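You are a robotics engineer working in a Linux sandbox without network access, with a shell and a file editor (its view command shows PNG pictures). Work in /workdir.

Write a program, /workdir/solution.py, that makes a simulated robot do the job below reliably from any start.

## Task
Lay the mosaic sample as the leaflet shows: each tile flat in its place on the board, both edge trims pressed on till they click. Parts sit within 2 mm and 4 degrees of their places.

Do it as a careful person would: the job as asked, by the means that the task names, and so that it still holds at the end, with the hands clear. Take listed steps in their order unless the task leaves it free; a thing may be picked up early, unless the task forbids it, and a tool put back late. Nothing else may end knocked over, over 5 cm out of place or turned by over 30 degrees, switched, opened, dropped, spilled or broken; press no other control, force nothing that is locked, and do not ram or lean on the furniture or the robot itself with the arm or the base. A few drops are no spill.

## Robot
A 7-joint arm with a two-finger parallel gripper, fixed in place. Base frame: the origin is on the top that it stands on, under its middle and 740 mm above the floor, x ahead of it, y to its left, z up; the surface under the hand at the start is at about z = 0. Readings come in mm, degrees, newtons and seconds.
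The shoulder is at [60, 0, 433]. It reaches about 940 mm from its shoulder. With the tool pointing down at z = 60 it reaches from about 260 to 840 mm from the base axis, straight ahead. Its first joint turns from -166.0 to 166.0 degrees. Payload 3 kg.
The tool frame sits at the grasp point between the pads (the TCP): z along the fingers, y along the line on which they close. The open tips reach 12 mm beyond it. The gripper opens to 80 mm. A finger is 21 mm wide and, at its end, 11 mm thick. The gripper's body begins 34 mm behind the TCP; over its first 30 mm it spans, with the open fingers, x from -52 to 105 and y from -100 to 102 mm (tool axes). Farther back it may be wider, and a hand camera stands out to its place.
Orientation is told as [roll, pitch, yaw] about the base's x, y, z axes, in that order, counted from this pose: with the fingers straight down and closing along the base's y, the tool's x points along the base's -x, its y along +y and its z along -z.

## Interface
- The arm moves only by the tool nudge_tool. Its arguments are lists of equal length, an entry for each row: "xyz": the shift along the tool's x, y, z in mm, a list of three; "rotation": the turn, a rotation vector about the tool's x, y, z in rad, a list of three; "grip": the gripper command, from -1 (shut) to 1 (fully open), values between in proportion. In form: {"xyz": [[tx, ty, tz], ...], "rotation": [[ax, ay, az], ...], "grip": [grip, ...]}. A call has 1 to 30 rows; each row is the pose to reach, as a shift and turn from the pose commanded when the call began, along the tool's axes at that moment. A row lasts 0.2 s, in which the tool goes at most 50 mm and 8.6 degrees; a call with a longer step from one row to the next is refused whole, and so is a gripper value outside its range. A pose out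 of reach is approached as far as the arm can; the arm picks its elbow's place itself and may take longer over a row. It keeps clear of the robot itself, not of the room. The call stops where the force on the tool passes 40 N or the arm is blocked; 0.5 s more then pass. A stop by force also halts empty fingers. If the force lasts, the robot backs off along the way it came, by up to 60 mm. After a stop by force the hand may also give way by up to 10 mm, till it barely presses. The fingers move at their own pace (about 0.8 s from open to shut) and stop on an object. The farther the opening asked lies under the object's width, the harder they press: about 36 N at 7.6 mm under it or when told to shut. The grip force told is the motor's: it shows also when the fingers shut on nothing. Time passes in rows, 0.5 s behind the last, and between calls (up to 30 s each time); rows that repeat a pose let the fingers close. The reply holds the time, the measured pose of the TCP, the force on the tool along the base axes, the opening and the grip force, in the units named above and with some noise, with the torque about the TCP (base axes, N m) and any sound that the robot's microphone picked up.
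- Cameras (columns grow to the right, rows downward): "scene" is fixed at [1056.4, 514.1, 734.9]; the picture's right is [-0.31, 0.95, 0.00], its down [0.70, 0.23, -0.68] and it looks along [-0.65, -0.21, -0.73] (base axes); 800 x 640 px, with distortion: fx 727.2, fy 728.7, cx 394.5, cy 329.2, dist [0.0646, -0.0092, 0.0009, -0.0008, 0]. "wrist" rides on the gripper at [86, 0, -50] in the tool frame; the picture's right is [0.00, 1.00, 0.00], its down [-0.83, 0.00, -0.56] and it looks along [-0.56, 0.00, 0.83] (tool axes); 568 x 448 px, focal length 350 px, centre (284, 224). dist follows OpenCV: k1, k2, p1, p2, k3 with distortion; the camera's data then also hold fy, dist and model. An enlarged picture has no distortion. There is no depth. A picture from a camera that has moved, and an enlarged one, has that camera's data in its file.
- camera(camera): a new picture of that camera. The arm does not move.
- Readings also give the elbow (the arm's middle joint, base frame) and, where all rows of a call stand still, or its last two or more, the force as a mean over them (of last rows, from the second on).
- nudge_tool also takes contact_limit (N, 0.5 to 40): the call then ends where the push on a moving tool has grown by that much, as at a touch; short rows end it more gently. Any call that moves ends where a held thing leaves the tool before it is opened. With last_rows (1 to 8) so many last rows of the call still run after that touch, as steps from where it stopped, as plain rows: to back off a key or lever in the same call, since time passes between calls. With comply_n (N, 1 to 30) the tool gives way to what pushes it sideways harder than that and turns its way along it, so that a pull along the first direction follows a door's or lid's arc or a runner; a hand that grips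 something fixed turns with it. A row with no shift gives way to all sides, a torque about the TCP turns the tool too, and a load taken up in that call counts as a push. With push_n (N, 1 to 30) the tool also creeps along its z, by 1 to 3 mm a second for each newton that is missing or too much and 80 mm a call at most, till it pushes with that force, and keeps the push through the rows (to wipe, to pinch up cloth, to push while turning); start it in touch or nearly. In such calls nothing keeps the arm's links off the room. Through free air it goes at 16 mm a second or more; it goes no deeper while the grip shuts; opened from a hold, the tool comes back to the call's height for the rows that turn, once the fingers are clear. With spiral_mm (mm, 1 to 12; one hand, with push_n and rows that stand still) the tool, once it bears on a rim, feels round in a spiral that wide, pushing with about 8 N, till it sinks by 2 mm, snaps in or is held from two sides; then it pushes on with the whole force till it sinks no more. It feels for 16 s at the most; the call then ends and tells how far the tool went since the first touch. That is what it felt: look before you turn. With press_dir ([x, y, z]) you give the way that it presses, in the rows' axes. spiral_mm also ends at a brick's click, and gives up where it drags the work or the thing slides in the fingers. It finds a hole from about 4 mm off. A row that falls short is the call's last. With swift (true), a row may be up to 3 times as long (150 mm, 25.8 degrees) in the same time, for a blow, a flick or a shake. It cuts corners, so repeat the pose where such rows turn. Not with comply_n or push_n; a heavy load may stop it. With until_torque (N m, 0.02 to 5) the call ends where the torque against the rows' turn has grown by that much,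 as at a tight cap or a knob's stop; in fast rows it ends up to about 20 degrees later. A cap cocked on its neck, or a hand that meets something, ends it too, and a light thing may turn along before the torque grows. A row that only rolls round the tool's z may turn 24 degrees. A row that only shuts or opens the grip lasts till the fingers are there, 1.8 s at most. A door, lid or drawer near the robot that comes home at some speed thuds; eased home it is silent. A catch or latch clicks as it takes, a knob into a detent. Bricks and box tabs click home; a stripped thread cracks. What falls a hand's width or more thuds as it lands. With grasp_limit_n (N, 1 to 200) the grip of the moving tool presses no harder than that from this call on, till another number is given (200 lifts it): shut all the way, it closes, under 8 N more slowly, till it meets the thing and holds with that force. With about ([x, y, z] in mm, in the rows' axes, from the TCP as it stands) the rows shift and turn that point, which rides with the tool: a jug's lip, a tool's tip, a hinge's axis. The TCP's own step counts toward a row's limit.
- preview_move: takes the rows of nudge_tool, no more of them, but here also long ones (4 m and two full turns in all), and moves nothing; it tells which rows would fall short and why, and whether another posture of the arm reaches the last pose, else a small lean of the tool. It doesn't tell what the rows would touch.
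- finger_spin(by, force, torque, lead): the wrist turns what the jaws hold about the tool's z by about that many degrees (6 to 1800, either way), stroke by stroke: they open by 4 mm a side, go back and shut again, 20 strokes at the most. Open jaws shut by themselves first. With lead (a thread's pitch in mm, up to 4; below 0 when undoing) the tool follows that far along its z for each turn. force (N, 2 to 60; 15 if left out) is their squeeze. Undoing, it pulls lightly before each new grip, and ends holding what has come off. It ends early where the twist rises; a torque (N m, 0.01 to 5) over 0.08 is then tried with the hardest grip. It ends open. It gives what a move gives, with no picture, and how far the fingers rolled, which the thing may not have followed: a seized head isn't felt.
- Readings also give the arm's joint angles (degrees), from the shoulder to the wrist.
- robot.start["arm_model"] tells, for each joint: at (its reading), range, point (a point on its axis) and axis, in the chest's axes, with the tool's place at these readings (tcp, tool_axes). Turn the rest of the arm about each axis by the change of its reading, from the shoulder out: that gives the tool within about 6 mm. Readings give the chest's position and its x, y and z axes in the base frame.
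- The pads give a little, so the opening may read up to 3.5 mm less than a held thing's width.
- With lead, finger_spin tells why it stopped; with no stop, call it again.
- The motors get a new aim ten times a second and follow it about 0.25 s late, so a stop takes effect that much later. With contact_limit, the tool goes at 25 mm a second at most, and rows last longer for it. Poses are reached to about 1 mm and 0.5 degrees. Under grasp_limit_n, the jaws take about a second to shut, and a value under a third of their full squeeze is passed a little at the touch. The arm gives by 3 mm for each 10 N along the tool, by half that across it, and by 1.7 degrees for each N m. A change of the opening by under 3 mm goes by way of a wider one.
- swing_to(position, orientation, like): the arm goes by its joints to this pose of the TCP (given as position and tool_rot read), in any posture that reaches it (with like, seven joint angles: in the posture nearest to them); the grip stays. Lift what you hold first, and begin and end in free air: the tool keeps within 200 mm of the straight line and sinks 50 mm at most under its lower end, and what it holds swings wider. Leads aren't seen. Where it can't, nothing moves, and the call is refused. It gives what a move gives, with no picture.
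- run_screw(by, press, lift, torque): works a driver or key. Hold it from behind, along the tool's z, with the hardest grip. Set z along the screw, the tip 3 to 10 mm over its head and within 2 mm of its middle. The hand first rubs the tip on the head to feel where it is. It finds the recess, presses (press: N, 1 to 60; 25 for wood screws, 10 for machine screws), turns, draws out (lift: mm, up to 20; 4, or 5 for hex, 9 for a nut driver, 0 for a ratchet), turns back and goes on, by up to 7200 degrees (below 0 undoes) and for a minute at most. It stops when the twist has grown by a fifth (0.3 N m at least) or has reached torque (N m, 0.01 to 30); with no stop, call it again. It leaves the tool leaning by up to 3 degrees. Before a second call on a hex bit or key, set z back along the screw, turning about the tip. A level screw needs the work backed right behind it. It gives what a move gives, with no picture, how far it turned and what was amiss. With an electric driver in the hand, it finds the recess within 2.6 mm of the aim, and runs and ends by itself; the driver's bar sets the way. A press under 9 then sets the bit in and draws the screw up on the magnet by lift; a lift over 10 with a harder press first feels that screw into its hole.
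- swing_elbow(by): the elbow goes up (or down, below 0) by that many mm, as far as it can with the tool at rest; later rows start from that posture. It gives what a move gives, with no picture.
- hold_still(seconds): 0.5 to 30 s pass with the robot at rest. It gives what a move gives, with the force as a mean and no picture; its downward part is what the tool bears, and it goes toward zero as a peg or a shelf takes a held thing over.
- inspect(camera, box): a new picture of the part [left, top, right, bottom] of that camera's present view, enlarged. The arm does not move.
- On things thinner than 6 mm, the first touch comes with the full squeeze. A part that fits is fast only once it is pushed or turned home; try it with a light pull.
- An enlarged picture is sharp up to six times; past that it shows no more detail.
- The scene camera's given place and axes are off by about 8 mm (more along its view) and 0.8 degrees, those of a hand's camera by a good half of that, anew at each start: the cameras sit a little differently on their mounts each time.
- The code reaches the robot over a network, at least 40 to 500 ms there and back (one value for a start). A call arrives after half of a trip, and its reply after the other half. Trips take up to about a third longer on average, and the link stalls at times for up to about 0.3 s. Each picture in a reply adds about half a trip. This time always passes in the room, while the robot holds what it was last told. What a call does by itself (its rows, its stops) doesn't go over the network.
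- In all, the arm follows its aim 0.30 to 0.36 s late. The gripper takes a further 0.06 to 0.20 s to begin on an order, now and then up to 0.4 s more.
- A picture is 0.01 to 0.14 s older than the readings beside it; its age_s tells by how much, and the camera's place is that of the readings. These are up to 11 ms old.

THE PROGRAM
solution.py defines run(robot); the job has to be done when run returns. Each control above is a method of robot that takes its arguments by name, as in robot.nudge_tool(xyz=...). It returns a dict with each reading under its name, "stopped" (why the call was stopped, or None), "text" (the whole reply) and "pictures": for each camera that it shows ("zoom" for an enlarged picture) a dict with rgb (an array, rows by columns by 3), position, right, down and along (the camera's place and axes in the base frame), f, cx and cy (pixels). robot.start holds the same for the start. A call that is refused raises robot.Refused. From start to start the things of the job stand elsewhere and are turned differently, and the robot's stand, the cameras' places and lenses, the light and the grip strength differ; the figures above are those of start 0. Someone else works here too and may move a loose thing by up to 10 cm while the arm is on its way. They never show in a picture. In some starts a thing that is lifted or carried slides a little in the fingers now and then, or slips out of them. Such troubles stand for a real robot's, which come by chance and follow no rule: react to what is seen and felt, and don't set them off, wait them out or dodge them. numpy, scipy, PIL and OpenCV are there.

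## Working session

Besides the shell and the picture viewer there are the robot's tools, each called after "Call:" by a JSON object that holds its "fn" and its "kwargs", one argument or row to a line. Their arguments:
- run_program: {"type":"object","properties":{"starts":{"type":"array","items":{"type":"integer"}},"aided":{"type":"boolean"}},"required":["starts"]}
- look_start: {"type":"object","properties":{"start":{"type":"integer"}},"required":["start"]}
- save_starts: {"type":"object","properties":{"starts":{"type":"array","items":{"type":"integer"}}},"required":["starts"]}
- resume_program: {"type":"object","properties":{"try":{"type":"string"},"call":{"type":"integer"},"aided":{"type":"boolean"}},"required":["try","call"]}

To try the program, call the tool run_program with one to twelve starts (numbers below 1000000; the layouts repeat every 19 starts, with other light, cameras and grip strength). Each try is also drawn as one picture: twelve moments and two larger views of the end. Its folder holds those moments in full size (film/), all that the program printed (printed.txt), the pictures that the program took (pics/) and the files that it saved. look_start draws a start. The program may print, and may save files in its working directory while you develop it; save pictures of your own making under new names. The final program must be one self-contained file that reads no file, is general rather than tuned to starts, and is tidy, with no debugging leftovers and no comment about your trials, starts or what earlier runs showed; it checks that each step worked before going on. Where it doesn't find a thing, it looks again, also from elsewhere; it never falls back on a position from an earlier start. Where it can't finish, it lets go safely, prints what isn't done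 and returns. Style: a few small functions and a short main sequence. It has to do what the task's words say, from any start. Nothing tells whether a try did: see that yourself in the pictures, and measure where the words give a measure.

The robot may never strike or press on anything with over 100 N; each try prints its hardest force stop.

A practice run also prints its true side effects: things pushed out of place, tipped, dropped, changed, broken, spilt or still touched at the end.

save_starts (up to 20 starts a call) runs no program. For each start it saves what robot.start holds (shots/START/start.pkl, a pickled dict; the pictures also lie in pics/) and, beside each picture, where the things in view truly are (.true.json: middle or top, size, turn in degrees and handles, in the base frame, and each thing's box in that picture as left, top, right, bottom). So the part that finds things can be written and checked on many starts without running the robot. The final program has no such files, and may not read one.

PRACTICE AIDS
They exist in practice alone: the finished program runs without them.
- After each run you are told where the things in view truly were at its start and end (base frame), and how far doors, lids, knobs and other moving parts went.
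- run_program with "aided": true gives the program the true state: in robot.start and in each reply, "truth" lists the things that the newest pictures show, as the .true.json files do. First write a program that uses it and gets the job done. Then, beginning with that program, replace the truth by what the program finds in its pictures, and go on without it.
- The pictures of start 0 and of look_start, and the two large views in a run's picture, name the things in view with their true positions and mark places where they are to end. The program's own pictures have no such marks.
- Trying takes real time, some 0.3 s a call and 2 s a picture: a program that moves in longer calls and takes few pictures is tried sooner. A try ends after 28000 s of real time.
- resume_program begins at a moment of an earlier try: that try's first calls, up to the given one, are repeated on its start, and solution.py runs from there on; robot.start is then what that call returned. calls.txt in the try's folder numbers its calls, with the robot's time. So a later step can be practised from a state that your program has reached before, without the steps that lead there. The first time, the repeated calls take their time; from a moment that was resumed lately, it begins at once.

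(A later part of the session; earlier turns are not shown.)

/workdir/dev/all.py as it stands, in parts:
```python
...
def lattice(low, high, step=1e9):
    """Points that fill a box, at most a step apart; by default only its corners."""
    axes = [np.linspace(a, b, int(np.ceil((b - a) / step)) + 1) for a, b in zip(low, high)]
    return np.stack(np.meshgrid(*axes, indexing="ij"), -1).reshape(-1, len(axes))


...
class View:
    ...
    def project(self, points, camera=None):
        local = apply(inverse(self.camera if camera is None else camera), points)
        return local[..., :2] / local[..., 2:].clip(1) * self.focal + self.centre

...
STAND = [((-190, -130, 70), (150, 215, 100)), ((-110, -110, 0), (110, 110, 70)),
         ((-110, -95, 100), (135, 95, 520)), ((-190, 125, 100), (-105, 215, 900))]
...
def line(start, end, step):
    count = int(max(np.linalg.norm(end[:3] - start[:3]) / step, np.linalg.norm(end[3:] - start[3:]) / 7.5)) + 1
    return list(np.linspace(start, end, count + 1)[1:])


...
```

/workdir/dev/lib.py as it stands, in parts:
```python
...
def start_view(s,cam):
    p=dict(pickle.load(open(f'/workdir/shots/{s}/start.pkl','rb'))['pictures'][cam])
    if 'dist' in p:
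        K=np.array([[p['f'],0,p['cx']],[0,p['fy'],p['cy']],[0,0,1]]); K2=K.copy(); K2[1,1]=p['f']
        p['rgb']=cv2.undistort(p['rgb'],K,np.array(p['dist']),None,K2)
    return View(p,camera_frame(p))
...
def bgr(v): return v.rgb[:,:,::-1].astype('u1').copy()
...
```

```bash
cd /workdir/dev; cat show.py; cat an.sh; cat tr.sh; cat overlay.py; cat t10.py; cat t11.py; cat t12.py; ls ../runs | tail -20; df -h /workdir | tail -1; nproc
```

```text
from lib import *
import sys
L,C=load(sys.argv[1],sys.argv[2]); sel=[int(a) for a in sys.argv[3:] if a.isdigit()]
if not sel: print([(l['n'],l['tag'].split('/')[-1][:9]) for l in L]); sys.exit()
I=[draw(l,'raw' not in sys.argv) for l in L if l['n'] in sel]
cv2.imwrite('../v/a.png',grid(I,3 if len(I)>4 else min(len(I),2),(568,448) if len(I)>1 else None))
#!/bin/bash
# only the unusual lines of a trace; runs of previews and failed go's are counted
f=$(ls -d /workdir/runs/$(printf %03d $1)_start$2)/trace.txt
grep -v -E "survey  -> True|feel_height|=====|sight .*-> True|measure_hold  -> True|pick .*-> True|board_in_place  -> True|press_home.*-> True|find_fixtures|measure_leaflet  -> True|missing \(\)|thread_on.*\(0 |correct_scene|measure_board 1 -> True|STOP set_down the force|${4:-zzzz}" $f | sed -E 's/ +/ /g; s/would fall short: row [0-9, ]+//; s/ \(1 is at the shoulder\)//; s/; another pos.*//' | awk -v w=${3:-130} '/ preview /{p++; if(/body/)b++; else {match($0,/joint [0-9, ]+/); j=substr($0,RSTART,RLENGTH)}; next} / go .*False/{g++; last=$0; next} {if(p||g) print "   (" p+0 " previews, " b+0 " body " j "; " g+0 " go failed" substr(last,1,60) ")"; p=g=b=0; j=last=""; print substr($0,1,w)}'
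#!/bin/bash
# tr.sh RUN START [width] [exclude]
f=$(ls -d /workdir/runs/$(printf %03d $1)_start$2)/trace.txt
grep -v -E "survey  -> True|STOP place/feel|feel_height|${4:-zzzz}" $f | sed -E 's/ +/ /g; s/would fall short: row [0-9, ]+//; s/ \(1 is at the shoulder\)//; s/; another posture.*//' | cut -c1-${3:-150}


# ======== development overlay
import pickle, time, traceback, sys, functools
np.set_printoptions(precision=2, suppress=True, linewidth=200)
LOG, STACK, G = [], [], {}
def _fmt(v):
    if isinstance(v, Part): return str(v)
    if isinstance(v, Bench) or isinstance(v, Arm) or isinstance(v, View): return ''
    if isinstance(v, Grasp): return f'G{v.spot.round(1)} o{v.opening}'
    if isinstance(v, np.ndarray): return str(unframe(v).round(1)) if v.shape == (4, 4) else str(v.round(2))
    if isinstance(v, (tuple, list)): return '(' + ' '.join(_fmt(a) for a in v) + ')'
    if isinstance(v, (float, np.floating)): return '%.2f' % v
    if callable(v): return ''
    return str(v)
def say(*a):
    G['out'].write('%4d %5.0f %s%s\n' % (G['n'], G['bench'].arm.reply['t'], ' ' * len(STACK), ' '.join(_fmt(x) for x in a))); G['out'].flush()
def _trace(f, show=True):
    @functools.wraps(f)
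    def w(*a, **k):
        STACK.append(f.__name__); w.dbg = None; t = time.process_time()
        try: r = f(*a, **k)
        finally: STACK.pop()
        if show is True or (show and show(r)): say(f.__name__, *[x for x in a if not isinstance(x, list)][:2 if f.__name__ == 'go' else 9], '->', r, '' if w.dbg is None else w.dbg, '[%.1f]' % (time.process_time() - t) if time.process_time() - t > 4 else '')
        return r
    return w
for _n in TRACE:
    if _n.lstrip('-') in globals(): globals()[_n.lstrip('-')] = _trace(globals()[_n.lstrip('-')], _n[0] != '-')
Bench.go = _trace(Bench.go, lambda r: not r)
Arm.settle = _trace(Arm.settle, lambda r: not r)
_look = Bench.look
def look(self, camera='wrist', box=None):
    v = _look(self, camera, box)
    LOG.append(dict(n=G['n'], tag='/'.join(STACK), cam=camera, view=v, hand=self.arm.hand, width=self.arm.width, truth=G.get('truth'), board=self.board, leaflet=self.leaflet, mount=self.mount, err=self.camera_error['wrist'],
        held=None if self.held is None else self.parts.index(self.held), in_hand=None if self.in_hand is None else self.in_hand.copy(), part=G.get('part'), parts=[(p.pose, p.laid) for p in self.parts]))
    return v
Bench.look = look
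_note = Bench.note_parts
def note(self, view, *a):
    r = _note(self, view, *a)
    if 'sight' not in STACK: say('noted', len(r), 'missing', [p for p in self.parts if not p.laid and p.pose is None])
    return r
Bench.note_parts = note
_lay = lay
def lay(bench, part):
    G['part'] = bench.parts.index(part); say('=====', G['part'], part, part.pose); n = G['n']
    try: _lay(bench, part)
    except Trouble as t:
        say('TROUBLE', t); print('TROUBLE', t)
        if bench.held is not None: raise
lay.__wrapped__ = _lay
_let_go = let_go
def let_go(bench, pose, spare):
    if HOLD_PICS and 'place' in STACK:
        STACK.append('held'); bench.look(box=None if bench.held.size == TRIM else [142, 224, 426, 448]); STACK.pop()
    _let_go(bench, pose, spare)
_init = Bench.__init__
def init(self, robot): _init(self, robot); G['bench'] = self
Bench.__init__ = init
class Spy:
    def __init__(s, r): s.r = r; s.start = r.start; s.Refused = r.Refused
    def __getattr__(s, name):
        def call(**k):
            try: r = getattr(s.r, name)(**k); G['n'] += 1
            except s.Refused as e: say('REFUSED', name, k.get('position'), np.round(G['bench'].arm.reply['joint angles']), str(e)[:40]); raise
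            if name == 'swing_to': G['calls'].append((G['n'], 'SWING', {a: r[a] for a in ('t', 'position', 'tool_rot', 'contact_force', 'moment', 'gripper_width', 'joint angles')}))
            if name == 'inspect': G['truth'] = r.get('truth')
            if name == 'preview_move' and r.get('would fall short'): say('preview', r['would fall short'][:110])
            if name == 'nudge_tool':
                if r.get('heard') and not 'press_home' in STACK: say('heard', r['heard'], '/'.join(STACK), r['position'])
                if r['stopped'] and not ('feel_height' in STACK and 'asked' in r['stopped']): say('STOP', '/'.join(STACK), r['stopped'].split(': ')[-1].split(';')[0][:40], r['position'], r['contact_force'], r['gripper_width'])
                G['calls'].append((G['n'], '/'.join(STACK), {a: r[a] for a in ('t', 'position', 'tool_rot', 'contact_force', 'moment', 'gripper_width', 'joint angles')}))
            return r
        return call
_run = run
def run(robot):
    G.update(n=0, out=open('trace.txt', 'w'), calls=[]); t = time.time()
    try: _run(Spy(robot))
    except Exception: print(traceback.format_exc()[-700:]); say(traceback.format_exc())
    for l in LOG:
        v = l.pop('view'); l.update(png=cv2.imencode('.jpg', v.rgb.astype('u1'), [cv2.IMWRITE_JPEG_QUALITY, 98, cv2.IMWRITE_JPEG_SAMPLING_FACTOR, cv2.IMWRITE_JPEG_SAMPLING_FACTOR_444])[1], clear=cv2.imencode('.png', v.clear.astype('u1'))[1], f=v.focal, c=v.centre, camera=v.camera,
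            sightings=[(s.size, s.pose, s.colour, s.score) for s in getattr(v, 'sightings', [])])
    pickle.dump((LOG, G['calls']), open('log.pkl', 'wb')); print('calls', G['n'], 'pics', len(LOG), 'real %.0f cpu %.0f' % (time.time() - t, time.process_time()))
HOLD_PICS = True
from lib import *
from t6 import true_parts
import time,sys
ORDER=[1,0,3,2,5,4,7,6,9,8,10,11]
class Fake:
    def __init__(s,k): s.start=pickle.load(open(f'/workdir/shots/{k}/start.pkl','rb'))
def fake_bench(s):
    b=Bench(Fake(s)); T=truth(s); b.board=true_board(T); b.leaflet=true_leaflet(T)
    if b.leaflet is None:
        v=start_view(s,'scene'); b.leaflet=b.board@inverse(find_pattern(v,BOARD_PATTERN))@find_pattern(v,LEAFLET_PATTERN)
    P=true_parts(T); assert len(P)==12,(s,len(P))
    for p,k in zip(b.parts,ORDER): assert P[k][0]==p.size; p.pose=P[k][1]
    tiles = [part.body(margin=10) for part in b.parts if part.size != TRIM]
    b.table = Delaunay(np.concatenate([*tiles, b.board_points(), b.leaflet_points(), [(0, 0, 0)]])[:, :2])
    return b
if __name__=='__main__':
  for s in map(int,sys.argv[1:]) if sys.argv[1:] else range(19):
    b=fake_bench(s)
    for i,p in enumerate(b.parts):
        g=grasps(b,p,p.pose)
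        if not g:
            t=time.time(); sh=list(itertools.islice(shifts(b,p),16)); res='NONE'
            for k,start in enumerate(itertools.islice(pressing_spots(b,p),30)):
                slide=next((path for path in (line(start,start+x,5) for x in sh) if all(fits(b,p,q) for q in path[::-3])),None)
                if slide is not None: res='k%d at %s rel %.0f lean %.0f shift %s'%(k,apply(inverse(p.pose),start[:3])[:2].round(),start[3]-azimuth(start),start[4],(slide[-1]-start)[:2].round()); break
            print(s,i,p,p.pose[:2,3].round(),'r%.0f'%radius(p.pose[:3,3]),'shifts',len(sh),res,'%.1fs'%(time.time()-t))
        p.laid=True; p.pose=b.board@p.place
from t10 import *
for s in map(int,sys.argv[1:]) if sys.argv[1:] else range(19):
    b=fake_bench(s); out=[]
    print(s,'wall from shoulder %.0f'%(LEAFLET_DEPTH+30-apply(inverse(b.leaflet),SHOULDER)[1]))
    for i,p in enumerate(b.parts):
        if not grasps(b,p,p.pose):
            t=time.time(); G=list(itertools.islice(pinches(b,p),8)); c=p.pose[:3,3]
            if G:
                g=G[0]; q=unframe(inverse(p.pose)@frame(*g.spot)); res='pinch n%d off %s twist %.0f lean %.0f rel %.0f open %.0f room %.0f'%(len(G),q[:2].round(),wrap(q[3],90),g.spot[4],g.spot[3]-azimuth(g.spot),g.opening,b.hand_room(g.spot))
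                old=b.arm.spot,b.arm.reply; b.arm.spot=at_height(g.spot,CARRY); b.arm.reply=dict(gripper_width=g.opening-14); b.held=p; b.in_hand=inverse(frame(*g.spot))@p.pose
                f=next(free_patches(b),None); res+=' NOROOM' if f is None else ' -> %s r%.0f dyaw %.0f'%((f[1][:2,3]-c[:2]).round(),radius(f[1][:3,3]),f[0][3]-g.spot[3])
                b.held=None; b.arm.spot,b.arm.reply=old
            else:
                P=list(itertools.islice(pushes(b,p),4)); res='push n%d lean %.0f d %.0f'%(len(P),P[0][0][4],np.linalg.norm(P[0][-1][:2]-P[0][0][:2])) if P else 'NONE'
            print('  ',i,p,c[:2].round(),'r%.0f'%radius(c),res,'%.1fs'%(time.time()-t))
        p.laid=True; p.pose=b.board@p.place
from t10 import *
for s in range(19):
    b=fake_bench(s); out=[]
    for i,p in enumerate(b.parts):
        c=p.pose[:3,3]; d=box_distance(np.c_[p.body()[:,:2],np.full(len(p.body()),80)],*STAND[0])
        if radius(c)<330 or not grasps(b,p,p.pose):
            G=grasps(b,p,p.pose)
            out.append('  %d %s %s yaw %.0f r%.0f az%.0f plate %.0f..%.0f %s'%(i,p,c[:2].round(),wrap(unframe(p.pose)[3],180),radius(c),azimuth(c),d.min(),d.max(),'rel '+str([round(g.spot[3]-azimuth(g.spot)) for g in G if g.opening-g.width==14]) if G else 'NO GRASP'))
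        p.laid=True; p.pose=b.board@p.place
    print(s,'board',b.middle[:2].round(),'az %.0f r %.0f'%(azimuth(b.middle),radius(b.middle)),'leaflet',unframe(b.leaflet)[[0,1,3]].round()); print('\n'.join(out))
027_start43
027_start44
027_start45
027_start46
027_start49
027_start54
027_start56
028_start54
029_start54
030_start54
031_start54
032_start49
033_start57
033_start62
033_start63
033_start64
033_start65
033_start68
033_start71
033_start73
/dev/vda        252G  2.7G   79G   4% /
2
```

```bash
cd /workdir/dev; cat lib.py; python3 show.py 33 73; ./an.sh 33 73 150 | head -60; python3 t12.py
```

```text
import glob,pickle,json,os
_src=''.join(open(f).read() for f in sorted(glob.glob('/workdir/dev/src/*.py')))
exec(compile(_src,'/workdir/dev/all.py','exec')); open('/workdir/dev/all.py','w').write(_src)
np.set_printoptions(precision=2,suppress=True,linewidth=170)
def start_view(s,cam):
    p=dict(pickle.load(open(f'/workdir/shots/{s}/start.pkl','rb'))['pictures'][cam])
    if 'dist' in p:
        K=np.array([[p['f'],0,p['cx']],[0,p['fy'],p['cy']],[0,0,1]]); K2=K.copy(); K2[1,1]=p['f']
        p['rgb']=cv2.undistort(p['rgb'],K,np.array(p['dist']),None,K2)
    return View(p,camera_frame(p))
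def truth(s):
    T=json.load(open(f'/workdir/shots/{s}/pics/000_scene.true.json'))['things']
    return T+[t for t in json.load(open(f'/workdir/shots/{s}/pics/000_wrist.true.json'))['things'] if t['name']=='leaflet' and not any(q['name']=='leaflet' for q in T)]
def true_board(T):
    t=[t for t in T if t['name']=='sample board'][0]; return frame(*t['centre'][:2],0,t['yaw'])@frame(12)
def true_leaflet(T):
    t=[t for t in T if t['name']=='leaflet']
    return frame(*t[0]['centre'][:2],0,t[0]['yaw'])@frame(0,-96) if t else None
def bgr(v): return v.rgb[:,:,::-1].astype('u1').copy()
def grid(I,n,size=None):
    I=[cv2.resize(i,size,interpolation=cv2.INTER_AREA) for i in I] if size else list(I)
    while len(I)%n: I.append(I[0]*0)
    return np.vstack([np.hstack(I[i:i+n]) for i in range(0,len(I),n)])
def load(run,start="*"):
    d=glob.glob(f'/workdir/runs/{int(run):03d}_start{start}')[0]
    L,C=pickle.load(open(d+'/log.pkl','rb'))
    for l in L:
        v=View({'rgb':cv2.imdecode(l['png'],-1),'f':l['f'],'cx':l['c'][0]+.5,'cy':l['c'][1]+.5},l['camera']); v.clear=cv2.imdecode(l['clear'],-1).astype('f4'); l['view']=v
    return L,C
def wire(im,v,pose,size,col,camera=None):
    lo,hi=bounds(size)
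    for z in (hi[2],):
        cv2.polylines(im,[(v.project(apply(pose,rectangle(lo,hi,z)),camera)*16).clip(-1e6,1e6).astype(np.int32)],True,col,1,cv2.LINE_AA,4)
def draw(l,mask=True):
    v=l['view']; im=bgr(v)
    if mask: im[v.clear==0]=im[v.clear==0]*.6+(40,0,40)
    for size,pose,tint,score in l['sightings']:
        wire(im,v,pose,size,(0,0,255)); u=v.project(pose[:3,3]); cv2.putText(im,'%.2f'%score,(int(u[0])+8,int(u[1])-8),0,.45,(0,0,255),1)
    cv2.putText(im,f"{l['n']} {l['tag']}",(5,18),0,.55,(255,255,0),2); return im
[(2, 'find_fixt'), (6, 'measure_b'), (9, 'measure_b'), (12, 'measure_b'), (15, 'measure_b'), (20, 'measure_b'), (25, 'measure_l'), (29, 'correct_s'), (30, ''), (34, 'survey'), (35, 'survey'), (39, 'keep_reco'), (47, 'sight'), (62, 'sight'), (72, 'survey'), (73, 'survey'), (77, 'survey'), (78, 'survey'), (81, 'survey'), (82, 'survey'), (88, 'survey'), (89, 'survey'), (93, 'survey'), (94, 'survey'), (98, 'survey'), (99, 'survey'), (105, 'survey'), (106, 'survey'), (109, 'sight'), (121, 'measure_h'), (125, 'board_in_'), (131, 'held'), (145, 'keep_reco'), (153, 'sight'), (175, 'sight'), (185, 'measure_h'), (189, 'board_in_'), (194, 'held'), (215, 'keep_reco'), (218, 'sight'), (225, 'measure_h'), (229, 'board_in_'), (239, 'held'), (252, 'keep_reco'), (255, 'sight'), (265, 'measure_h'), (273, 'board_in_'), (289, 'held'), (306, 'keep_reco'), (310, 'sight'), (320, 'measure_h'), (329, 'board_in_'), (334, 'held'), (351, 'keep_reco'), (358, 'sight'), (365, 'measure_h'), (369, 'board_in_'), (387, 'held'), (404, 'keep_reco'), (411, 'sight'), (429, 'sight'), (437, 'measure_h'), (445, 'board_in_'), (454, 'held'), (471, 'keep_reco'), (474, 'sight'), (482, 'measure_h'), (490, 'board_in_'), (498, 'held'), (515, 'keep_reco'), (518, 'sight'), (526, 'measure_h'), (534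, 'board_in_'), (545, 'held'), (562, 'keep_reco'), (565, 'sight'), (573, 'measure_h'), (581, 'change_on'), (586, 'sight'), (589, 'sight'), (592, 'survey'), (593, 'survey'), (596, 'fit_freel'), (602, 'fit_freel'), (605, 'fit_freel'), (610, 'sight'), (617, 'measure_h'), (621, 'board_in_'), (671, 'held'), (692, 'keep_reco'), (695, 'sight'), (704, 'measure_h'), (708, 'board_in_'), (718, 'held'), (739, 'keep_reco'), (740, 'board_in_'), (859, 'change_on'), (866, 'fit_freel'), (878, 'fit_freel'), (889, 'fit_freel'), (896, 'sight'), (900, 'sight'), (904, 'sight'), (911, 'sight'), (914, 'sight'), (917, 'survey'), (918, 'survey'), (922, 'survey'), (923, 'survey'), (927, 'survey'), (928, 'survey'), (932, 'survey'), (933, 'survey'), (937, 'survey'), (938, 'survey'), (942, 'survey'), (943, 'survey'), (946, 'survey'), (947, 'survey'), (953, 'survey'), (954, 'survey'), (958, 'survey'), (959, 'survey'), (963, 'survey'), (964, 'survey'), (970, 'survey'), (971, 'survey'), (975, 'survey'), (976, 'survey'), (977, 'board_in_'), (980, 'measure_b'), (983, 'measure_b'), (987, 'measure_b'), (991, 'measure_b'), (994, 'measure_b'), (997, 'measure_b'), (999, 'find_fixt'), (1004, 'find_fixt'), (1005, 'find_fixt'), (1008, 'find_fixt'), (1009, 'find_fixt'), (1014, 'find_fixt'), (1015, 'find_fixt'), (1021, 'find_fixt'), (1022, 'find_fixt'), (1025, 'find_fixt'), (1026, 'find_fixt'), (1029, 'find_fixt'), (1030, 'find_fixt'), (1035, 'find_fixt'), (1036, 'find_fixt'), (1040, 'find_fixt'), (1041, 'find_fixt'), (1044, 'find_fixt'), (1045, 'find_fixt'), (1050, 'find_fixt'), (1051, 'find_fixt'), (1054, 'find_fixt'), (1055, 'find_fixt'), (1061, 'find_fixt'), (1062, 'find_fixt'), (1065, 'find_fixt'), (1066, 'find_fixt'), (1069, 'find_fixt'), (1070, 'find_fixt'), (1073, 'find_fixt'), (1074, 'find_fixt'), (1080, 'find_fixt'),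 (1081, 'find_fixt')]
 20 27 measure_board 1 -> True ([ 0.46 -1.65 0.51 -2.44 -1.88 6.25 -0.38 0.52 0.23] 0.90 5 1) 
 30 42 noted 10 missing (white long tile white large tile)
   (5 previews, 5 body ; 1 go failed 52 79 go [221.4 -13.65 38.5 159.81 0. ] -> False )
 59 94 pick white long tile G[221.4 -13.6 16.4 149.8 -12. ] o64.81812228969167 -> False 
 62 97 sight white long tile -> False 
 72 115 noted 5 missing (white long tile)
 73 115 sight white long tile -> False 
 77 124 noted 7 missing (white long tile)
 78 124 noted 11 missing (white long tile)
 81 128 noted 8 missing (white long tile)
 82 128 noted 7 missing (white long tile)
 88 142 noted 9 missing (white long tile)
 89 142 noted 10 missing (white long tile)
 93 152 noted 8 missing (white long tile)
 94 152 noted 5 missing (white long tile)
 98 163 noted 9 missing (white long tile)
 99 163 noted 10 missing (white long tile)
 105 176 noted 6 missing (white long tile)
 106 176 noted 9 missing (white long tile)
 106 176 TROUBLE the white long tile is nowhere to be seen
 125 202 OFFSET [-0.65 1.49] 0.42
 159 258 pick teal long tile G[179.1 124.6 17.8 186.4 -25. ] o37.0 -> False 
   (4 previews, 0 body joint 5, 6 ; 1 go failed 163 258 go [319.14 184.55 58. 175.59 -25. ] -> False )
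 172 276 set_down -> None 
 189 298 OFFSET [-0.5 -2.03] -1.37
 229 369 OFFSET [-0.08 -1.21] -1.14
 273 431 OFFSET [-1.45 1.57] 0.12
 329 514 OFFSET [0.61 2.52] -0.75
 369 568 OFFSET [-0.95 -2.05] -0.28
 417 635 pick black long tile G[247.5 224.9 14.5 132.3 0. ] o66.2494879839376 -> False 
 422 643 set_down -> None 
 445 678 OFFSET [ 1.3 -1.3] -0.63
 490 740 OFFSET [-0.87 -1.81] -0.91
 534 806 OFFSET [-1.86 -1.41] -1.24
 574 858 STOP pick the held thing left the tool (748.70 36.90 59.20) (0.40 1.10 -0.10) 0.10
 581 869 change_on_board gold edge trim -> None 0.14 
 589 878 sight gold edge trim -> False 
 592 883 noted 1 missing (white long tile gold edge trim)
 593 883 noted 2 missing (white long tile)
 605 904 fit_freely gold edge trim [740.1 51.2 11. 119.8 0. 0. ] -> [740.9 49.7 10.2 120.2 0.3 -5.7] (0.42 3) 
 605 904 find_dropped gold edge trim -> None 
 631 938 STOP place/thread_on the force on the tool changed by as much (381.90 26.60 41.20) (1.10 0.80 1.00) 13.50
 636 944 STOP place/thread_on the force on the tool changed by as much (382.90 26.90 41.20) (-1.00 -0.20 0.40) 13.50
 644 954 STOP place/thread_on the force on the tool changed by as much (381.90 26.80 41.20) (3.00 -1.00 -0.40) 13.50
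 653 965 STOP place/thread_on the force on the tool changed by as much (384.80 26.30 42.20) (-0.20 1.00 0.50) 13.50
 665 979 STOP place/thread_on the force on the tool changed by as much (379.30 26.70 42.00) (0.90 -0.50 1.90) 13.50
 670 985 STOP place/thread_on the force on the tool changed by as much (382.40 26.80 38.80) (1.00 1.80 -0.80) 13.50
 748 1094 press_home white long tile -> False ((-5.10) ) 
 859 1256 change_on_board white long tile -> [318.4 -3.5 28. 126. 0. 0. ] 0.26 
 889 1310 fit_freely white long tile [318.4 -3.5 28. 126. 0. 0. ] -> None (0.22 3) 
 914 1356 sight white long tile -> False 
 917 1360 noted 0 missing (white long tile)
 918 1360 noted 0 missing (white long tile)
 922 1371 noted 0 missing (white long tile)
 923 1371 noted 0 missing (white long tile)
 927 1381 noted 0 missing (white long tile)
 928 1381 noted 0 missing (white long tile)
 932 1392 noted 0 missing (white long tile)
 933 1392 noted 0 missing (white long tile)
 937 1401 noted 0 missing (white long tile)
0 board [448. 270.] az 35 r 473 leaflet [321. 520.  41.]
  2 teal long tile [235.  47.] yaw -25 r181 az15 plate 58..112 rel [140]
  4 white large tile [303. 117.] yaw 59 r270 az26 plate 119..187 rel [-57, 33, 123, 213]
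  7 black long tile [353.  30.] yaw -7 r295 az6 plate 177..229 rel [-13, 167, 77, -103]
  9 teal small tile [570. 632.] yaw 76 r812 az51 plate 576..608 NO GRASP
  10 gold edge trim [407. 533.] yaw 45 r636 az57 plate 317..501 NO GRASP
1 board [ 403. -249.] az -36 r 424 leaflet [476.  71.   8.]
  2 teal long tile [ 237. -228.] yaw -42 r289 az-52 plate 106..157 rel [190, 10, 100, -80]
  4 white large tile [ 149. -196.] yaw -69 r215 az-66 plate 37..98 rel [177]
  6 blue small tile [342.  -5.] yaw -33 r282 az-1 plate 176..208 NO GRASP
  7 black long tile [275. -45.] yaw -44 r220 az-12 plate 99..151 rel [-32, 58, 148, -122]
2 board [ 563. -193.] az -21 r 539 leaflet [505. 101.   6.]
  1 blue large tile [ 846. -112.] yaw -62 r794 az-8 plate 663..729 NO GRASP
  4 white large tile [ 351. -115.] yaw 15 r313 az-22 plate 171..231 rel [37, -53, 127]
  5 grey long tile [ 808. -258.] yaw -90 r791 az-19 plate 655..687 NO GRASP
  7 black long tile [ 289. -150.] yaw 84 r274 az-33 plate 129..155 rel [117, -63, 27, 207]
3 board [476. 285.] az 34 r 504 leaflet [298. 517.  46.]
  2 teal long tile [246.  86.] yaw 5 r205 az25 plate 71..121 rel [160]
  3 black small tile [691. 468.] yaw 25 r786 az37 plate 586..609 NO GRASP
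  4 white large tile [331. 184.] yaw 45 r328 az34 plate 146..216 rel [11, -79, 191, 101]
  7 black long tile [305.  14.] yaw 8 r245 az3 plate 129..181 rel [5, 185, -85, 95]
  9 teal small tile [675. 519.] yaw -72 r805 az40 plate 593..620 NO GRASP
  11 gold edge trim [346. 447.] yaw 41 r531 az57 plate 212..396 NO GRASP
4 board [ 519. -291.] az -32 r 543 leaflet [459. -13.  -2.]
  0 white long tile [ 104. -240.] yaw -74 r244 az-80 plate 83..137 rel [186, 6, 96, -84]
  1 blue large tile [ 786. -360.] yaw -7 r810 az-26 plate 647..706 NO GRASP
  6 blue small tile [ 175. -170.] yaw -55 r205 az-56 plate 36..60 rel [181]
  7 black long tile [ 228. -214.] yaw 4 r272 az-52 plate 91..139 rel [56, -124, -34, 146]
  10 gold edge trim [630. -97.] yaw 22 r578 az-10 plate 392..568 NO GRASP
5 board [ 338. -234.] az -40 r 364 leaflet [460.  53.   9.]
  0 white long tile [ 146. -271.] yaw 84 r284 az-72 plate 115..167 rel [156, -24, 66, -114]
  2 teal long tile [ 124. -163.] yaw 75 r175 az-69 plate 6..60 NO GRASP
  6 blue small tile [  53. -231.] yaw 28 r231 az-92 plate 85..117 rel [210]
  7 black long tile [ -23. -197.] yaw -1 r214 az-113 plate 55..79 rel [202]
  10 gold edge trim [ 290. -119.] yaw -9 r259 az-27 plate 48..232 rel [19, 197]
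6 board [512. 230.] az 27 r 507 leaflet [ 471.  -50. -175.]
  3 black small tile [242. 222.] yaw 23 r287 az51 plate 78..107 rel [152]
  5 grey long tile [229.  26.] yaw -55 r171 az9 plate 56..102 NO GRASP
  8 blue long tile [234. 152.] yaw -84 r231 az41 plate 70..98 rel [145]
  10 gold edge trim [171. 173.] yaw 89 r206 az57 plate 12..58 NO GRASP
7 board [461. 286.] az 36 r 492 leaflet [369. 552.  46.]
  0 white long tile [185. 176.] yaw 20 r216 az55 plate 8..62 NO GRASP
  2 teal long tile [273.  74.] yaw 77 r225 az19 plate 106..140 rel [58, -122, 148, -32]
  4 white large tile [324. 148.] yaw -62 r303 az29 plate 141..207 rel [-1, -91, 89, 179]
  8 blue long tile [638. 529.] yaw 54 r784 az42 plate 553..607 NO GRASP
8 board [440. 179.] az 25 r 420 leaflet [283. 420.  52.]
  0 white long tile [176. 157.] yaw 56 r195 az54 plate 3..49 NO GRASP
  2 teal long tile [359.  -4.] yaw -49 r299 az-1 plate 184..234 rel [-48, 132, 42, 222]
  4 white large tile [280.  43.] yaw -3 r224 az11 plate 104..156 rel [-14, 76, 166, -104]
  6 blue small tile [285. -64.] yaw 2 r234 az-16 plate 123..147 rel [18, -72, 108, 198]
  7 black long tile [234. 217.] yaw -63 r278 az51 plate 65..105 NO GRASP
9 board [466. 287.] az 35 r 497 leaflet [227. 406.  53.]
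  2 teal long tile [341. 136.] yaw 77 r312 az26 plate 174..208 rel [51, -39, 141]
  3 black small tile [695. 524.] yaw 29 r823 az40 plate 615..638 NO GRASP
  4 white large tile [270. 186.] yaw -44 r281 az42 plate 85..155 rel [-86, 4, 94, 184]
  6 blue small tile [260. 257.] yaw -56 r326 az52 plate 104..132 rel [-18, 72, 162]
  7 black long tile [350.  44.] yaw -51 r293 az9 plate 176..224 rel [-60, 120, 30, 210]
  9 teal small tile [701. 430.] yaw -37 r772 az34 plate 576..607 NO GRASP
10 board [405. 427.] az 51 r 549 leaflet [275. 679.  42.]
  2 teal long tile [195. 238.] yaw 71 r274 az60 plate 26..77 NO GRASP
  3 black small tile [264. 569.] yaw 85 r604 az70 plate 358..386 NO GRASP
  5 grey long tile [582. 621.] yaw 65 r811 az50 plate 566..620 NO GRASP
  8 blue long tile [626. 553.] yaw 27 r791 az44 plate 558..610 NO GRASP
  9 teal small tile [495. 651.] yaw 76 r783 az56 plate 541..571 NO GRASP
  11 gold edge trim [376. 663.] yaw 69 r734 az65 plate 410..594 NO GRASP
11 board [ 530. -225.] az -26 r 521 leaflet [492.  46.  -1.]
  0 white long tile [212. -70.] yaw 42 r167 az-25 plate 36..88 NO GRASP
  2 teal long tile [ 242. -180.] yaw -80 r256 az-45 plate 81..130 rel [-35, 145, 55, -125]
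  3 black small tile [ 804. -297.] yaw -5 r801 az-22 plate 662..688 NO GRASP
  5 grey long tile [ 838. -151.] yaw 2 r793 az-11 plate 663..714 NO GRASP
  11 gold edge trim [505. -32.] yaw 9 r446 az-4 plate 263..447 NO GRASP
12 board [ 453. -278.] az -35 r 482 leaflet [511. -19.   3.]
  2 teal long tile [  90. -328.] yaw -5 r329 az-85 plate 184..212 rel [80, -100, 170, -10]
  3 black small tile [484. -73.] yaw -82 r430 az-10 plate 321..347 NO GRASP
  7 black long tile [ 250. -189.] yaw -52 r268 az-45 plate 89..143 rel [173, -7, 83, -97]
  8 blue long tile [ 838. -300.] yaw -55 r834 az-21 plate 683..735 NO GRASP
13 board [367. 314.] az 46 r 439 leaflet [397.  53. 176.]
  0 white long tile [749. 359.] yaw 81 r777 az28 plate 596..636 NO GRASP
  1 blue large tile [159. 302.] yaw -46 r318 az72 plate 53..122 rel [152]
  5 grey long tile [ 53. 276.] yaw -74 r276 az91 plate 34..88 NO GRASP
  8 blue long tile [259. 204.] yaw 42 r285 az46 plate 83..135 rel [-4, 176, -94, 86]
  11 gold edge trim [381. 104.] yaw -5 r337 az18 plate 139..323 NO GRASP
14 board [  85. -414.] az -86 r 414 leaflet [ 357. -265.  -54.]
  2 teal long tile [-177. -220.] yaw 57 r323 az-137 plate 63..117 rel [194]
  9 teal small tile [ 416. -697.] yaw -65 r783 az-63 plate 615..638 NO GRASP
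  10 gold edge trim [ 101. -221.] yaw -44 r225 az-79 plate 22..160 rel [214]
15 board [449. 293.] az 37 r 487 leaflet [ 386.    7. -178.]
  1 blue large tile [205. 276.] yaw 51 r312 az62 plate 58..110 rel [169]
  3 black small tile [279.  86.] yaw 22 r235 az21 plate 114..144 rel [-89]
  5 grey long tile [233. 154.] yaw 40 r232 az42 plate 57..109 NO GRASP
  11 gold edge trim [456.  51.] yaw -4 r399 az7 plate 214..398 NO GRASP
16 board [379. -22.] az -4 r 320 leaflet [385. 319.   4.]
  0 white long tile [222. -13.] yaw 54 r163 az-5 plate 48..96 NO GRASP
  2 teal long tile [179. 125.] yaw 5 r173 az46 plate 4..54 NO GRASP
  6 blue small tile [249. 159.] yaw -85 r247 az40 plate 87..111 rel [145]
  7 black long tile [247. 225.] yaw 32 r293 az50 plate 70..125 NO GRASP
17 board [ 470. -246.] az -31 r 478 leaflet [573.  47.  -4.]
  2 teal long tile [ 158. -197.] yaw -78 r220 az-64 plate 43..93 rel [166]
  4 white large tile [ 298. -212.] yaw -13 r319 az-42 plate 140..200 rel [29, 119, -61]
  9 teal small tile [ 847. -128.] yaw -50 r797 az-9 plate 681..713 NO GRASP
18 board [438. -34.] az -5 r 380 leaflet [445. 264.  10.]
  0 white long tile [ 253. -137.] yaw -43 r237 az-35 plate 77..130 rel [172, -8, 82, -98]
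  2 teal long tile [275. -28.] yaw -45 r217 az-7 plate 100..150 rel [-38, 142, 52, -128]
  6 blue small tile [157. -47.] yaw 38 r108 az-26 plate -9..23 NO GRASP
  7 black long tile [204.  23.] yaw -61 r146 az9 plate 32..76 NO GRASP
  8 blue long tile [850.  62.] yaw -13 r792 az4 plate 674..726 NO GRASP
```

```bash
cd /workdir/dev; python3 show.py 33 73 30 47 62 72 73 77
```

```text
(no output)
```

View /workdir/v/a.png

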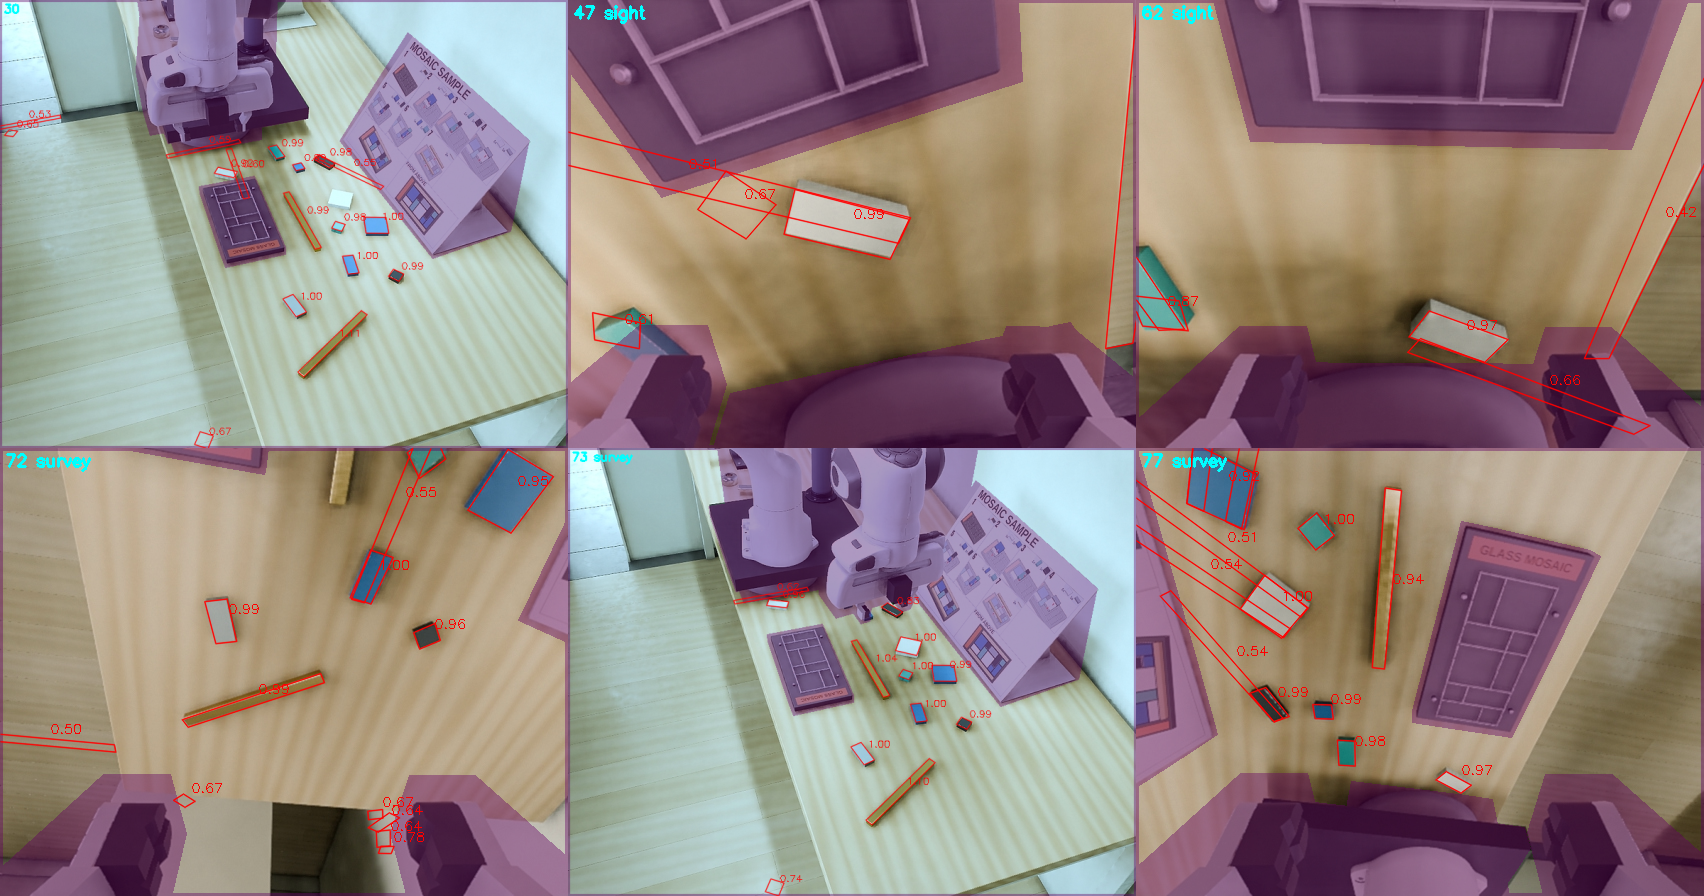

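```bash
cd /workdir/dev; cp -r src src_v5; time python3 t11.py
```

```text
0 wall from shoulder 444
   9 teal small tile [570. 632.] r812 pinch n8 off [0. 0.] twist -5 lean 20 rel 200 open 39 room 10 -> [ -60. -100.] r697 dyaw -1 0.3s
   10 gold edge trim [407. 533.] r636 push n4 lean -10 d 60 3.4s
1 wall from shoulder 235
   6 blue small tile [342.  -5.] r282 pinch n8 off [-0.  0.] twist 15 lean 0 rel 73 open 42 room 8 -> [  40. -140.] r353 dyaw -23 0.6s
2 wall from shoulder 276
   1 blue large tile [ 846. -112.] r794 pinch n8 off [0. 3.] twist 0 lean -12 rel 36 open 63 room 149 -> [-80. 120.] r706 dyaw 9 0.5s
   5 grey long tile [ 808. -258.] r791 pinch n8 off [0. 0.] twist 0 lean 12 rel 199 open 63 room 265 -> [-60. -20.] r742 dyaw -43 0.3s
3 wall from shoulder 407
   3 black small tile [691. 468.] r786 pinch n8 off [0. 0.] twist 0 lean 12 rel 168 open 37 room 200 -> [-60. -60.] r702 dyaw -1 0.2s
   9 teal small tile [675. 519.] r805 pinch n8 off [-0.  0.] twist 0 lean 20 rel 158 open 37 room 156 -> [-80. -60.] r705 dyaw 0 0.3s
   11 gold edge trim [346. 447.] r531 pinch n8 off [66. -0.] twist 5 lean 0 rel -10 open 30 room 7 -> [ -2. -38.] r498 dyaw -2 0.6s
4 wall from shoulder 224
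   1 blue large tile [ 786. -360.] r810 pinch n8 off [0. 0.] twist -0 lean 20 rel 199 open 63 room 216 -> [-100.   40.] r703 dyaw -1 0.4s
   10 gold edge trim [630. -97.] r578 pinch n8 off [44.  0.] twist 0 lean 0 rel 34 open 28 room 9 -> [60.  2.] r637 dyaw 40 0.4s
5 wall from shoulder 213
   2 teal long tile [ 124. -163.] r175 pinch n8 off [0. 0.] twist 5 lean -25 rel 149 open 39 room 8 -> [260. 100.] r330 dyaw 58 1.4s
6 wall from shoulder 310
   5 grey long tile [229.  26.] r171 pinch n8 off [0. 0.] twist -5 lean 0 rel 201 open 65 room 7 -> [120. 160.] r344 dyaw -16 0.4s
   10 gold edge trim [171. 173.] r206 pinch n8 off [88.  0.] twist 5 lean 0 rel 27 open 30 room 7 -> [118.  63.] r329 dyaw -15 1.6s
7 wall from shoulder 384
   0 white long tile [185. 176.] r216 pinch n8 off [0. 0.] twist -0 lean -25 rel 145 open 37 room 8 -> [-20. 140.] r333 dyaw 17 1.1s
   8 blue long tile [638. 529.] r784 pinch n8 off [0. 0.] twist -0 lean 12 rel 192 open 37 room 115 -> [-60. -60.] r699 dyaw -0 0.2s
8 wall from shoulder 309
   0 white long tile [176. 157.] r195 pinch n2 off [0. 0.] twist 30 lean -25 rel 122 open 68 room 6 -> [240. 280.] r564 dyaw -3 4.9s
   7 black long tile [234. 217.] r278 pinch n8 off [0. 0.] twist 0 lean -12 rel 156 open 63 room 8 -> [60.  0.] r319 dyaw -8 0.3s
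9 wall from shoulder 334
   3 black small tile [695. 524.] r823 pinch n8 off [0. 0.] twist 0 lean 28 rel 169 open 37 room 180 -> [-120.  -60.] r693 dyaw 2 0.4s
   9 teal small tile [701. 430.] r772 pinch n8 off [-0. -0.] twist 0 lean 12 rel 109 open 37 room 289 -> [-60. -40.] r700 dyaw 0 0.2s
10 wall from shoulder 583
   2 teal long tile [195. 238.] r274 pinch n8 off [ 0. -0.] twist 10 lean 0 rel 21 open 42 room 7 -> [20. 60.] r336 dyaw 2 0.3s
   3 black small tile [264. 569.] r604 pinch n8 off [ 0. -0.] twist 10 lean 0 rel 25 open 41 room 6 -> [  0. -40.] r567 dyaw -1 0.2s
   5 grey long tile [582. 621.] r811 pinch n8 off [ 0. -0.] twist 0 lean 20 rel 195 open 37 room 153 -> [-160.  -20.] r702 dyaw 9 0.5s
   8 blue long tile [626. 553.] r791 pinch n8 off [0. 0.] twist -0 lean 12 rel 163 open 37 room 209 -> [-220.   20.] r669 dyaw 15 0.4s
   9 teal small tile [495. 651.] r783 pinch n8 off [0. 0.] twist -0 lean 12 rel 200 open 37 room 83 -> [-80. -60.] r689 dyaw 3 0.2s
   11 gold edge trim [376. 663.] r734 pinch n8 off [-33.   0.] twist -0 lean 0 rel 5 open 28 room 8 -> [  1. -40.] r699 dyaw -1 0.2s
11 wall from shoulder 276
   0 white long tile [212. -70.] r167 pinch n8 off [-0.  0.] twist 15 lean -12 rel 172 open 67 room 8 -> [ 140. -100.] r338 dyaw -5 0.7s
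   3 black small tile [ 804. -297.] r801 pinch n8 off [ 0. -0.] twist -5 lean 20 rel 192 open 33 room 217 -> [-100.   20.] r701 dyaw -2 0.3s
   5 grey long tile [ 838. -151.] r793 pinch n8 off [-0.  0.] twist 0 lean 12 rel 193 open 37 room 96 -> [-100.  -20.] r699 dyaw -3 0.2s
   11 gold edge trim [505. -32.] r446 pinch n8 off [87.  0.] twist 0 lean 0 rel 196 open 28 room 6 -> [  1. -49.] r453 dyaw -6 0.6s
12 wall from shoulder 178
   3 black small tile [484. -73.] r430 pinch n8 off [-3.  0.] twist 0 lean 28 rel -72 open 31 room 22 -> [40. -0.] r470 dyaw 1 3.1s
   8 blue long tile [ 838. -300.] r834 pinch n8 off [6. 0.] twist 10 lean 34 rel 156 open 42 room 177 -> [-120.   40.] r707 dyaw -0 1.3s
13 wall from shoulder 147
   0 white long tile [749. 359.] r777 pinch n8 off [0. 0.] twist -0 lean 12 rel 143 open 63 room 220 -> [-80. -20.] r697 dyaw 2 0.2s
   5 grey long tile [ 53. 276.] r276 pinch n8 off [-0. -0.] twist -10 lean 0 rel 185 open 42 room 8 -> [20. 60.] r336 dyaw -4 0.2s
   11 gold edge trim [381. 104.] r337 push n2 lean -20 d 45 3.6s
14 wall from shoulder 306
   9 teal small tile [ 416. -697.] r783 pinch n8 off [-0.  0.] twist -0 lean 12 rel 178 open 37 room 135 -> [-20.  80.] r703 dyaw 2 0.2s
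15 wall from shoulder 227
   5 grey long tile [233. 154.] r232 pinch n8 off [ 0. -0.] twist -5 lean 0 rel 173 open 39 room 12 -> [ 40. 100.] r331 dyaw 8 0.2s
   11 gold edge trim [456.  51.] r399 push n3 lean -20 d 60 3.8s
16 wall from shoulder 519
   0 white long tile [222. -13.] r163 pinch n8 off [0. 0.] twist 15 lean 0 rel 164 open 67 room 10 -> [320.   0.] r482 dyaw 3 0.9s
   2 teal long tile [179. 125.] r173 pinch n8 off [-0.  0.] twist 0 lean -25 rel 139 open 37 room 8 -> [300. 100.] r476 dyaw -18 1.7s
   7 black long tile [247. 225.] r293 pinch n8 off [ 0. -0.] twist 10 lean 0 rel 82 open 66 room 6 -> [60. -0.] r334 dyaw -8 0.2s
17 wall from shoulder 306
   9 teal small tile [ 847. -128.] r797 pinch n8 off [0. 0.] twist 0 lean 20 rel 139 open 37 room 82 -> [-100.    0.] r699 dyaw -1 0.2s
18 wall from shoulder 417
   6 blue small tile [157. -47.] r108 NONE 1.3s
   7 black long tile [204.  23.] r146 pinch n8 off [0. 0.] twist -10 lean -12 rel 190 open 66 room 6 -> [180.  80.] r340 dyaw 9 0.8s
   8 blue long tile [850.  62.] r792 pinch n8 off [0. 0.] twist -0 lean 12 rel 163 open 37 room 157 -> [-100.  -40.] r690 dyaw -3 0.2s
real	0m47.910s
user	0m49.888s
sys	0m0.144s
```

```bash
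cd /workdir/dev; cat ev2.py; cat ed.py; cat trace.lst; cat kin.py | head -40; python3 show.py 27 56 2>&1 | cut -c1-700
```

```text
from ev import *
from t10 import fake_bench
def two(d):
    s=int(d['tag'][1:]); b=fake_bench(s%19)
    for p in b.parts: p.pose=None
    b.note_parts(mk(d),b.middle,540); out=[]
    for i,p in enumerate(b.parts):
        c=[d['parts'][i]] if i<10 else d['parts'][10:]
        if p.pose is None: out.append(f'none:{i}')
        elif min(np.linalg.norm(p.pose[:2,3]-q[1][:2,3]) for q in c)>20: out.append(f'WRONG:{i}@{p.pose[:2,3].round()}')
    return s,out
if __name__=='__main__':
    cv2.setNumThreads(1)
    print([r for r in Pool(2).map(two,pickle.load(open('ds_scene.pkl','rb'))) if r[1]])
def sub(f,a,b):
    s=open('/workdir/dev/src/'+f.removesuffix('.py')+'.py').read(); assert s.count(a)==1,(f,a,s.count(a)); open('/workdir/dev/src/'+f.removesuffix('.py')+'.py','w').write(s.replace(a,b))
def between(f,a,b,new):
    s=open('/workdir/dev/src/'+f.removesuffix('.py')+'.py').read(); i=s.index(a); j=len(s) if b is None else s.index(b,i); open('/workdir/dev/src/'+f.removesuffix('.py')+'.py','w').write(s[:i]+new+s[j:])
find_fixtures measure_board measure_leaflet correct_scene_camera -survey sight shove pick measure_hold board_in_place -feel_height -place -carry press_home set_down find_dropped fit_freely change_on_board -keep_record thread_on -check_work
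from lib import *
M=pickle.load(open('/workdir/shots/1/start.pkl','rb'))['arm_model']
def fk(q):
    T=np.eye(4); pts=[]
    for a,p,ax,qq in zip(M['at'],M['point'],M['axis'],q):
        pts.append(apply(T,p)+(0,0,433))
        R=np.eye(4); R[:3,:3]=Rotation.from_rotvec(np.radians(qq-a)*np.array(ax)/np.linalg.norm(ax)).as_matrix(); R[:3,3]=p-R[:3,:3]@p
        T=T@R
    E=np.eye(4); E[:3,:3]=np.array(M['tool_axes']).T; E[:3,3]=M['tcp']
    return frame(z=433)@T@E@TOOL_AXES,np.array(pts)
LO,HI=np.array(M['range']).T
def ik(H,like,w=1e-3):
    def c(q):
        D=inverse(H)@fk(q)[0]; return np.r_[D[:3,3],Rotation.from_matrix(D[:3,:3]).as_rotvec()*300,w*(q-like)]
    r=least_squares(c,np.clip(like,LO+1e-3,HI-1e-3),bounds=(LO,HI)); return r.x,np.linalg.norm(r.fun[:6])
if __name__=='__main__':
  for q in ([-105.6, 26.4, 59.0, 140.7, -44.3, 32.9, -108.1],[-123.5, 9.3, 76.0, 159.5, -26.4, 20.3, -19.8],[-136.9, 48.9, 82.4, 153.5, -74.6, 50.5, 11.2],[-126.2, -43.0, 98.0, 154.1, 71.1, 45.9, -85.9],[-138.7, 13.8, 128.7, 147.1, -31.1, 42.7, -84.0],[-78.4, 2.5, 41.4, 159.7, -5.6, 18.4, 4.1]):
    q=np.array(q); H,P=fk(q); u=unframe(H); az=azimuth(u)
    q2,e=ik(H,np.array([az,15,0,145,0,20,az-u[3]]),1e-2)
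    D=np.array([unframe(inverse(H)@fk(q+(q2-q)*k)[0]) for k in np.linspace(0,1,21)])
    print(u.round(),'elbow off',(frame(yaw=-az)[:3,:3]@(P[3]-SHOULDER)).round(),q2.round(),'dev',D.min(0).round(),D.max(0).round())
Traceback (most recent call last):
  File "/workdir/dev/show.py", line 3, in <module>
    L,C=load(sys.argv[1],sys.argv[2]); sel=[int(a) for a in sys.argv[3:] if a.isdigit()]
        ~~~~^^^^^^^^^^^^^^^^^^^^^^^^^
  File "/workdir/dev/lib.py", line 26, in load
    L,C=pickle.load(open(d+'/log.pkl','rb'))
                    ~~~~^^^^^^^^^^^^^^^^^^^
FileNotFoundError: [Errno 2] No such file or directory: '/workdir/runs/027_start56/log.pkl'
```

```bash
cd /workdir/dev; python3 - <<'E'
from lib import *
I=[]
for s in (18,37,56):
    v=start_view(s,'scene'); im=bgr(v)
    u=v.project(np.array([157,-47,10.]))
    for box in STAND[:2]:
        P=lattice(*box)
        for a,b in itertools.combinations(P,2):
            if (a!=b).sum()==1: cv2.line(im,*[tuple(v.project(q).round().astype(int)) for q in (a,b)],(0,0,255),1)
    x,y=u.astype(int); I.append(cv2.resize(im[max(y-110,0):max(y-110,0)+220,max(x-140,0):max(x-140,0)+280],(560,440)))
cv2.imwrite('../v/a.png',np.hstack(I))
E
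```

```text
(no output)
```

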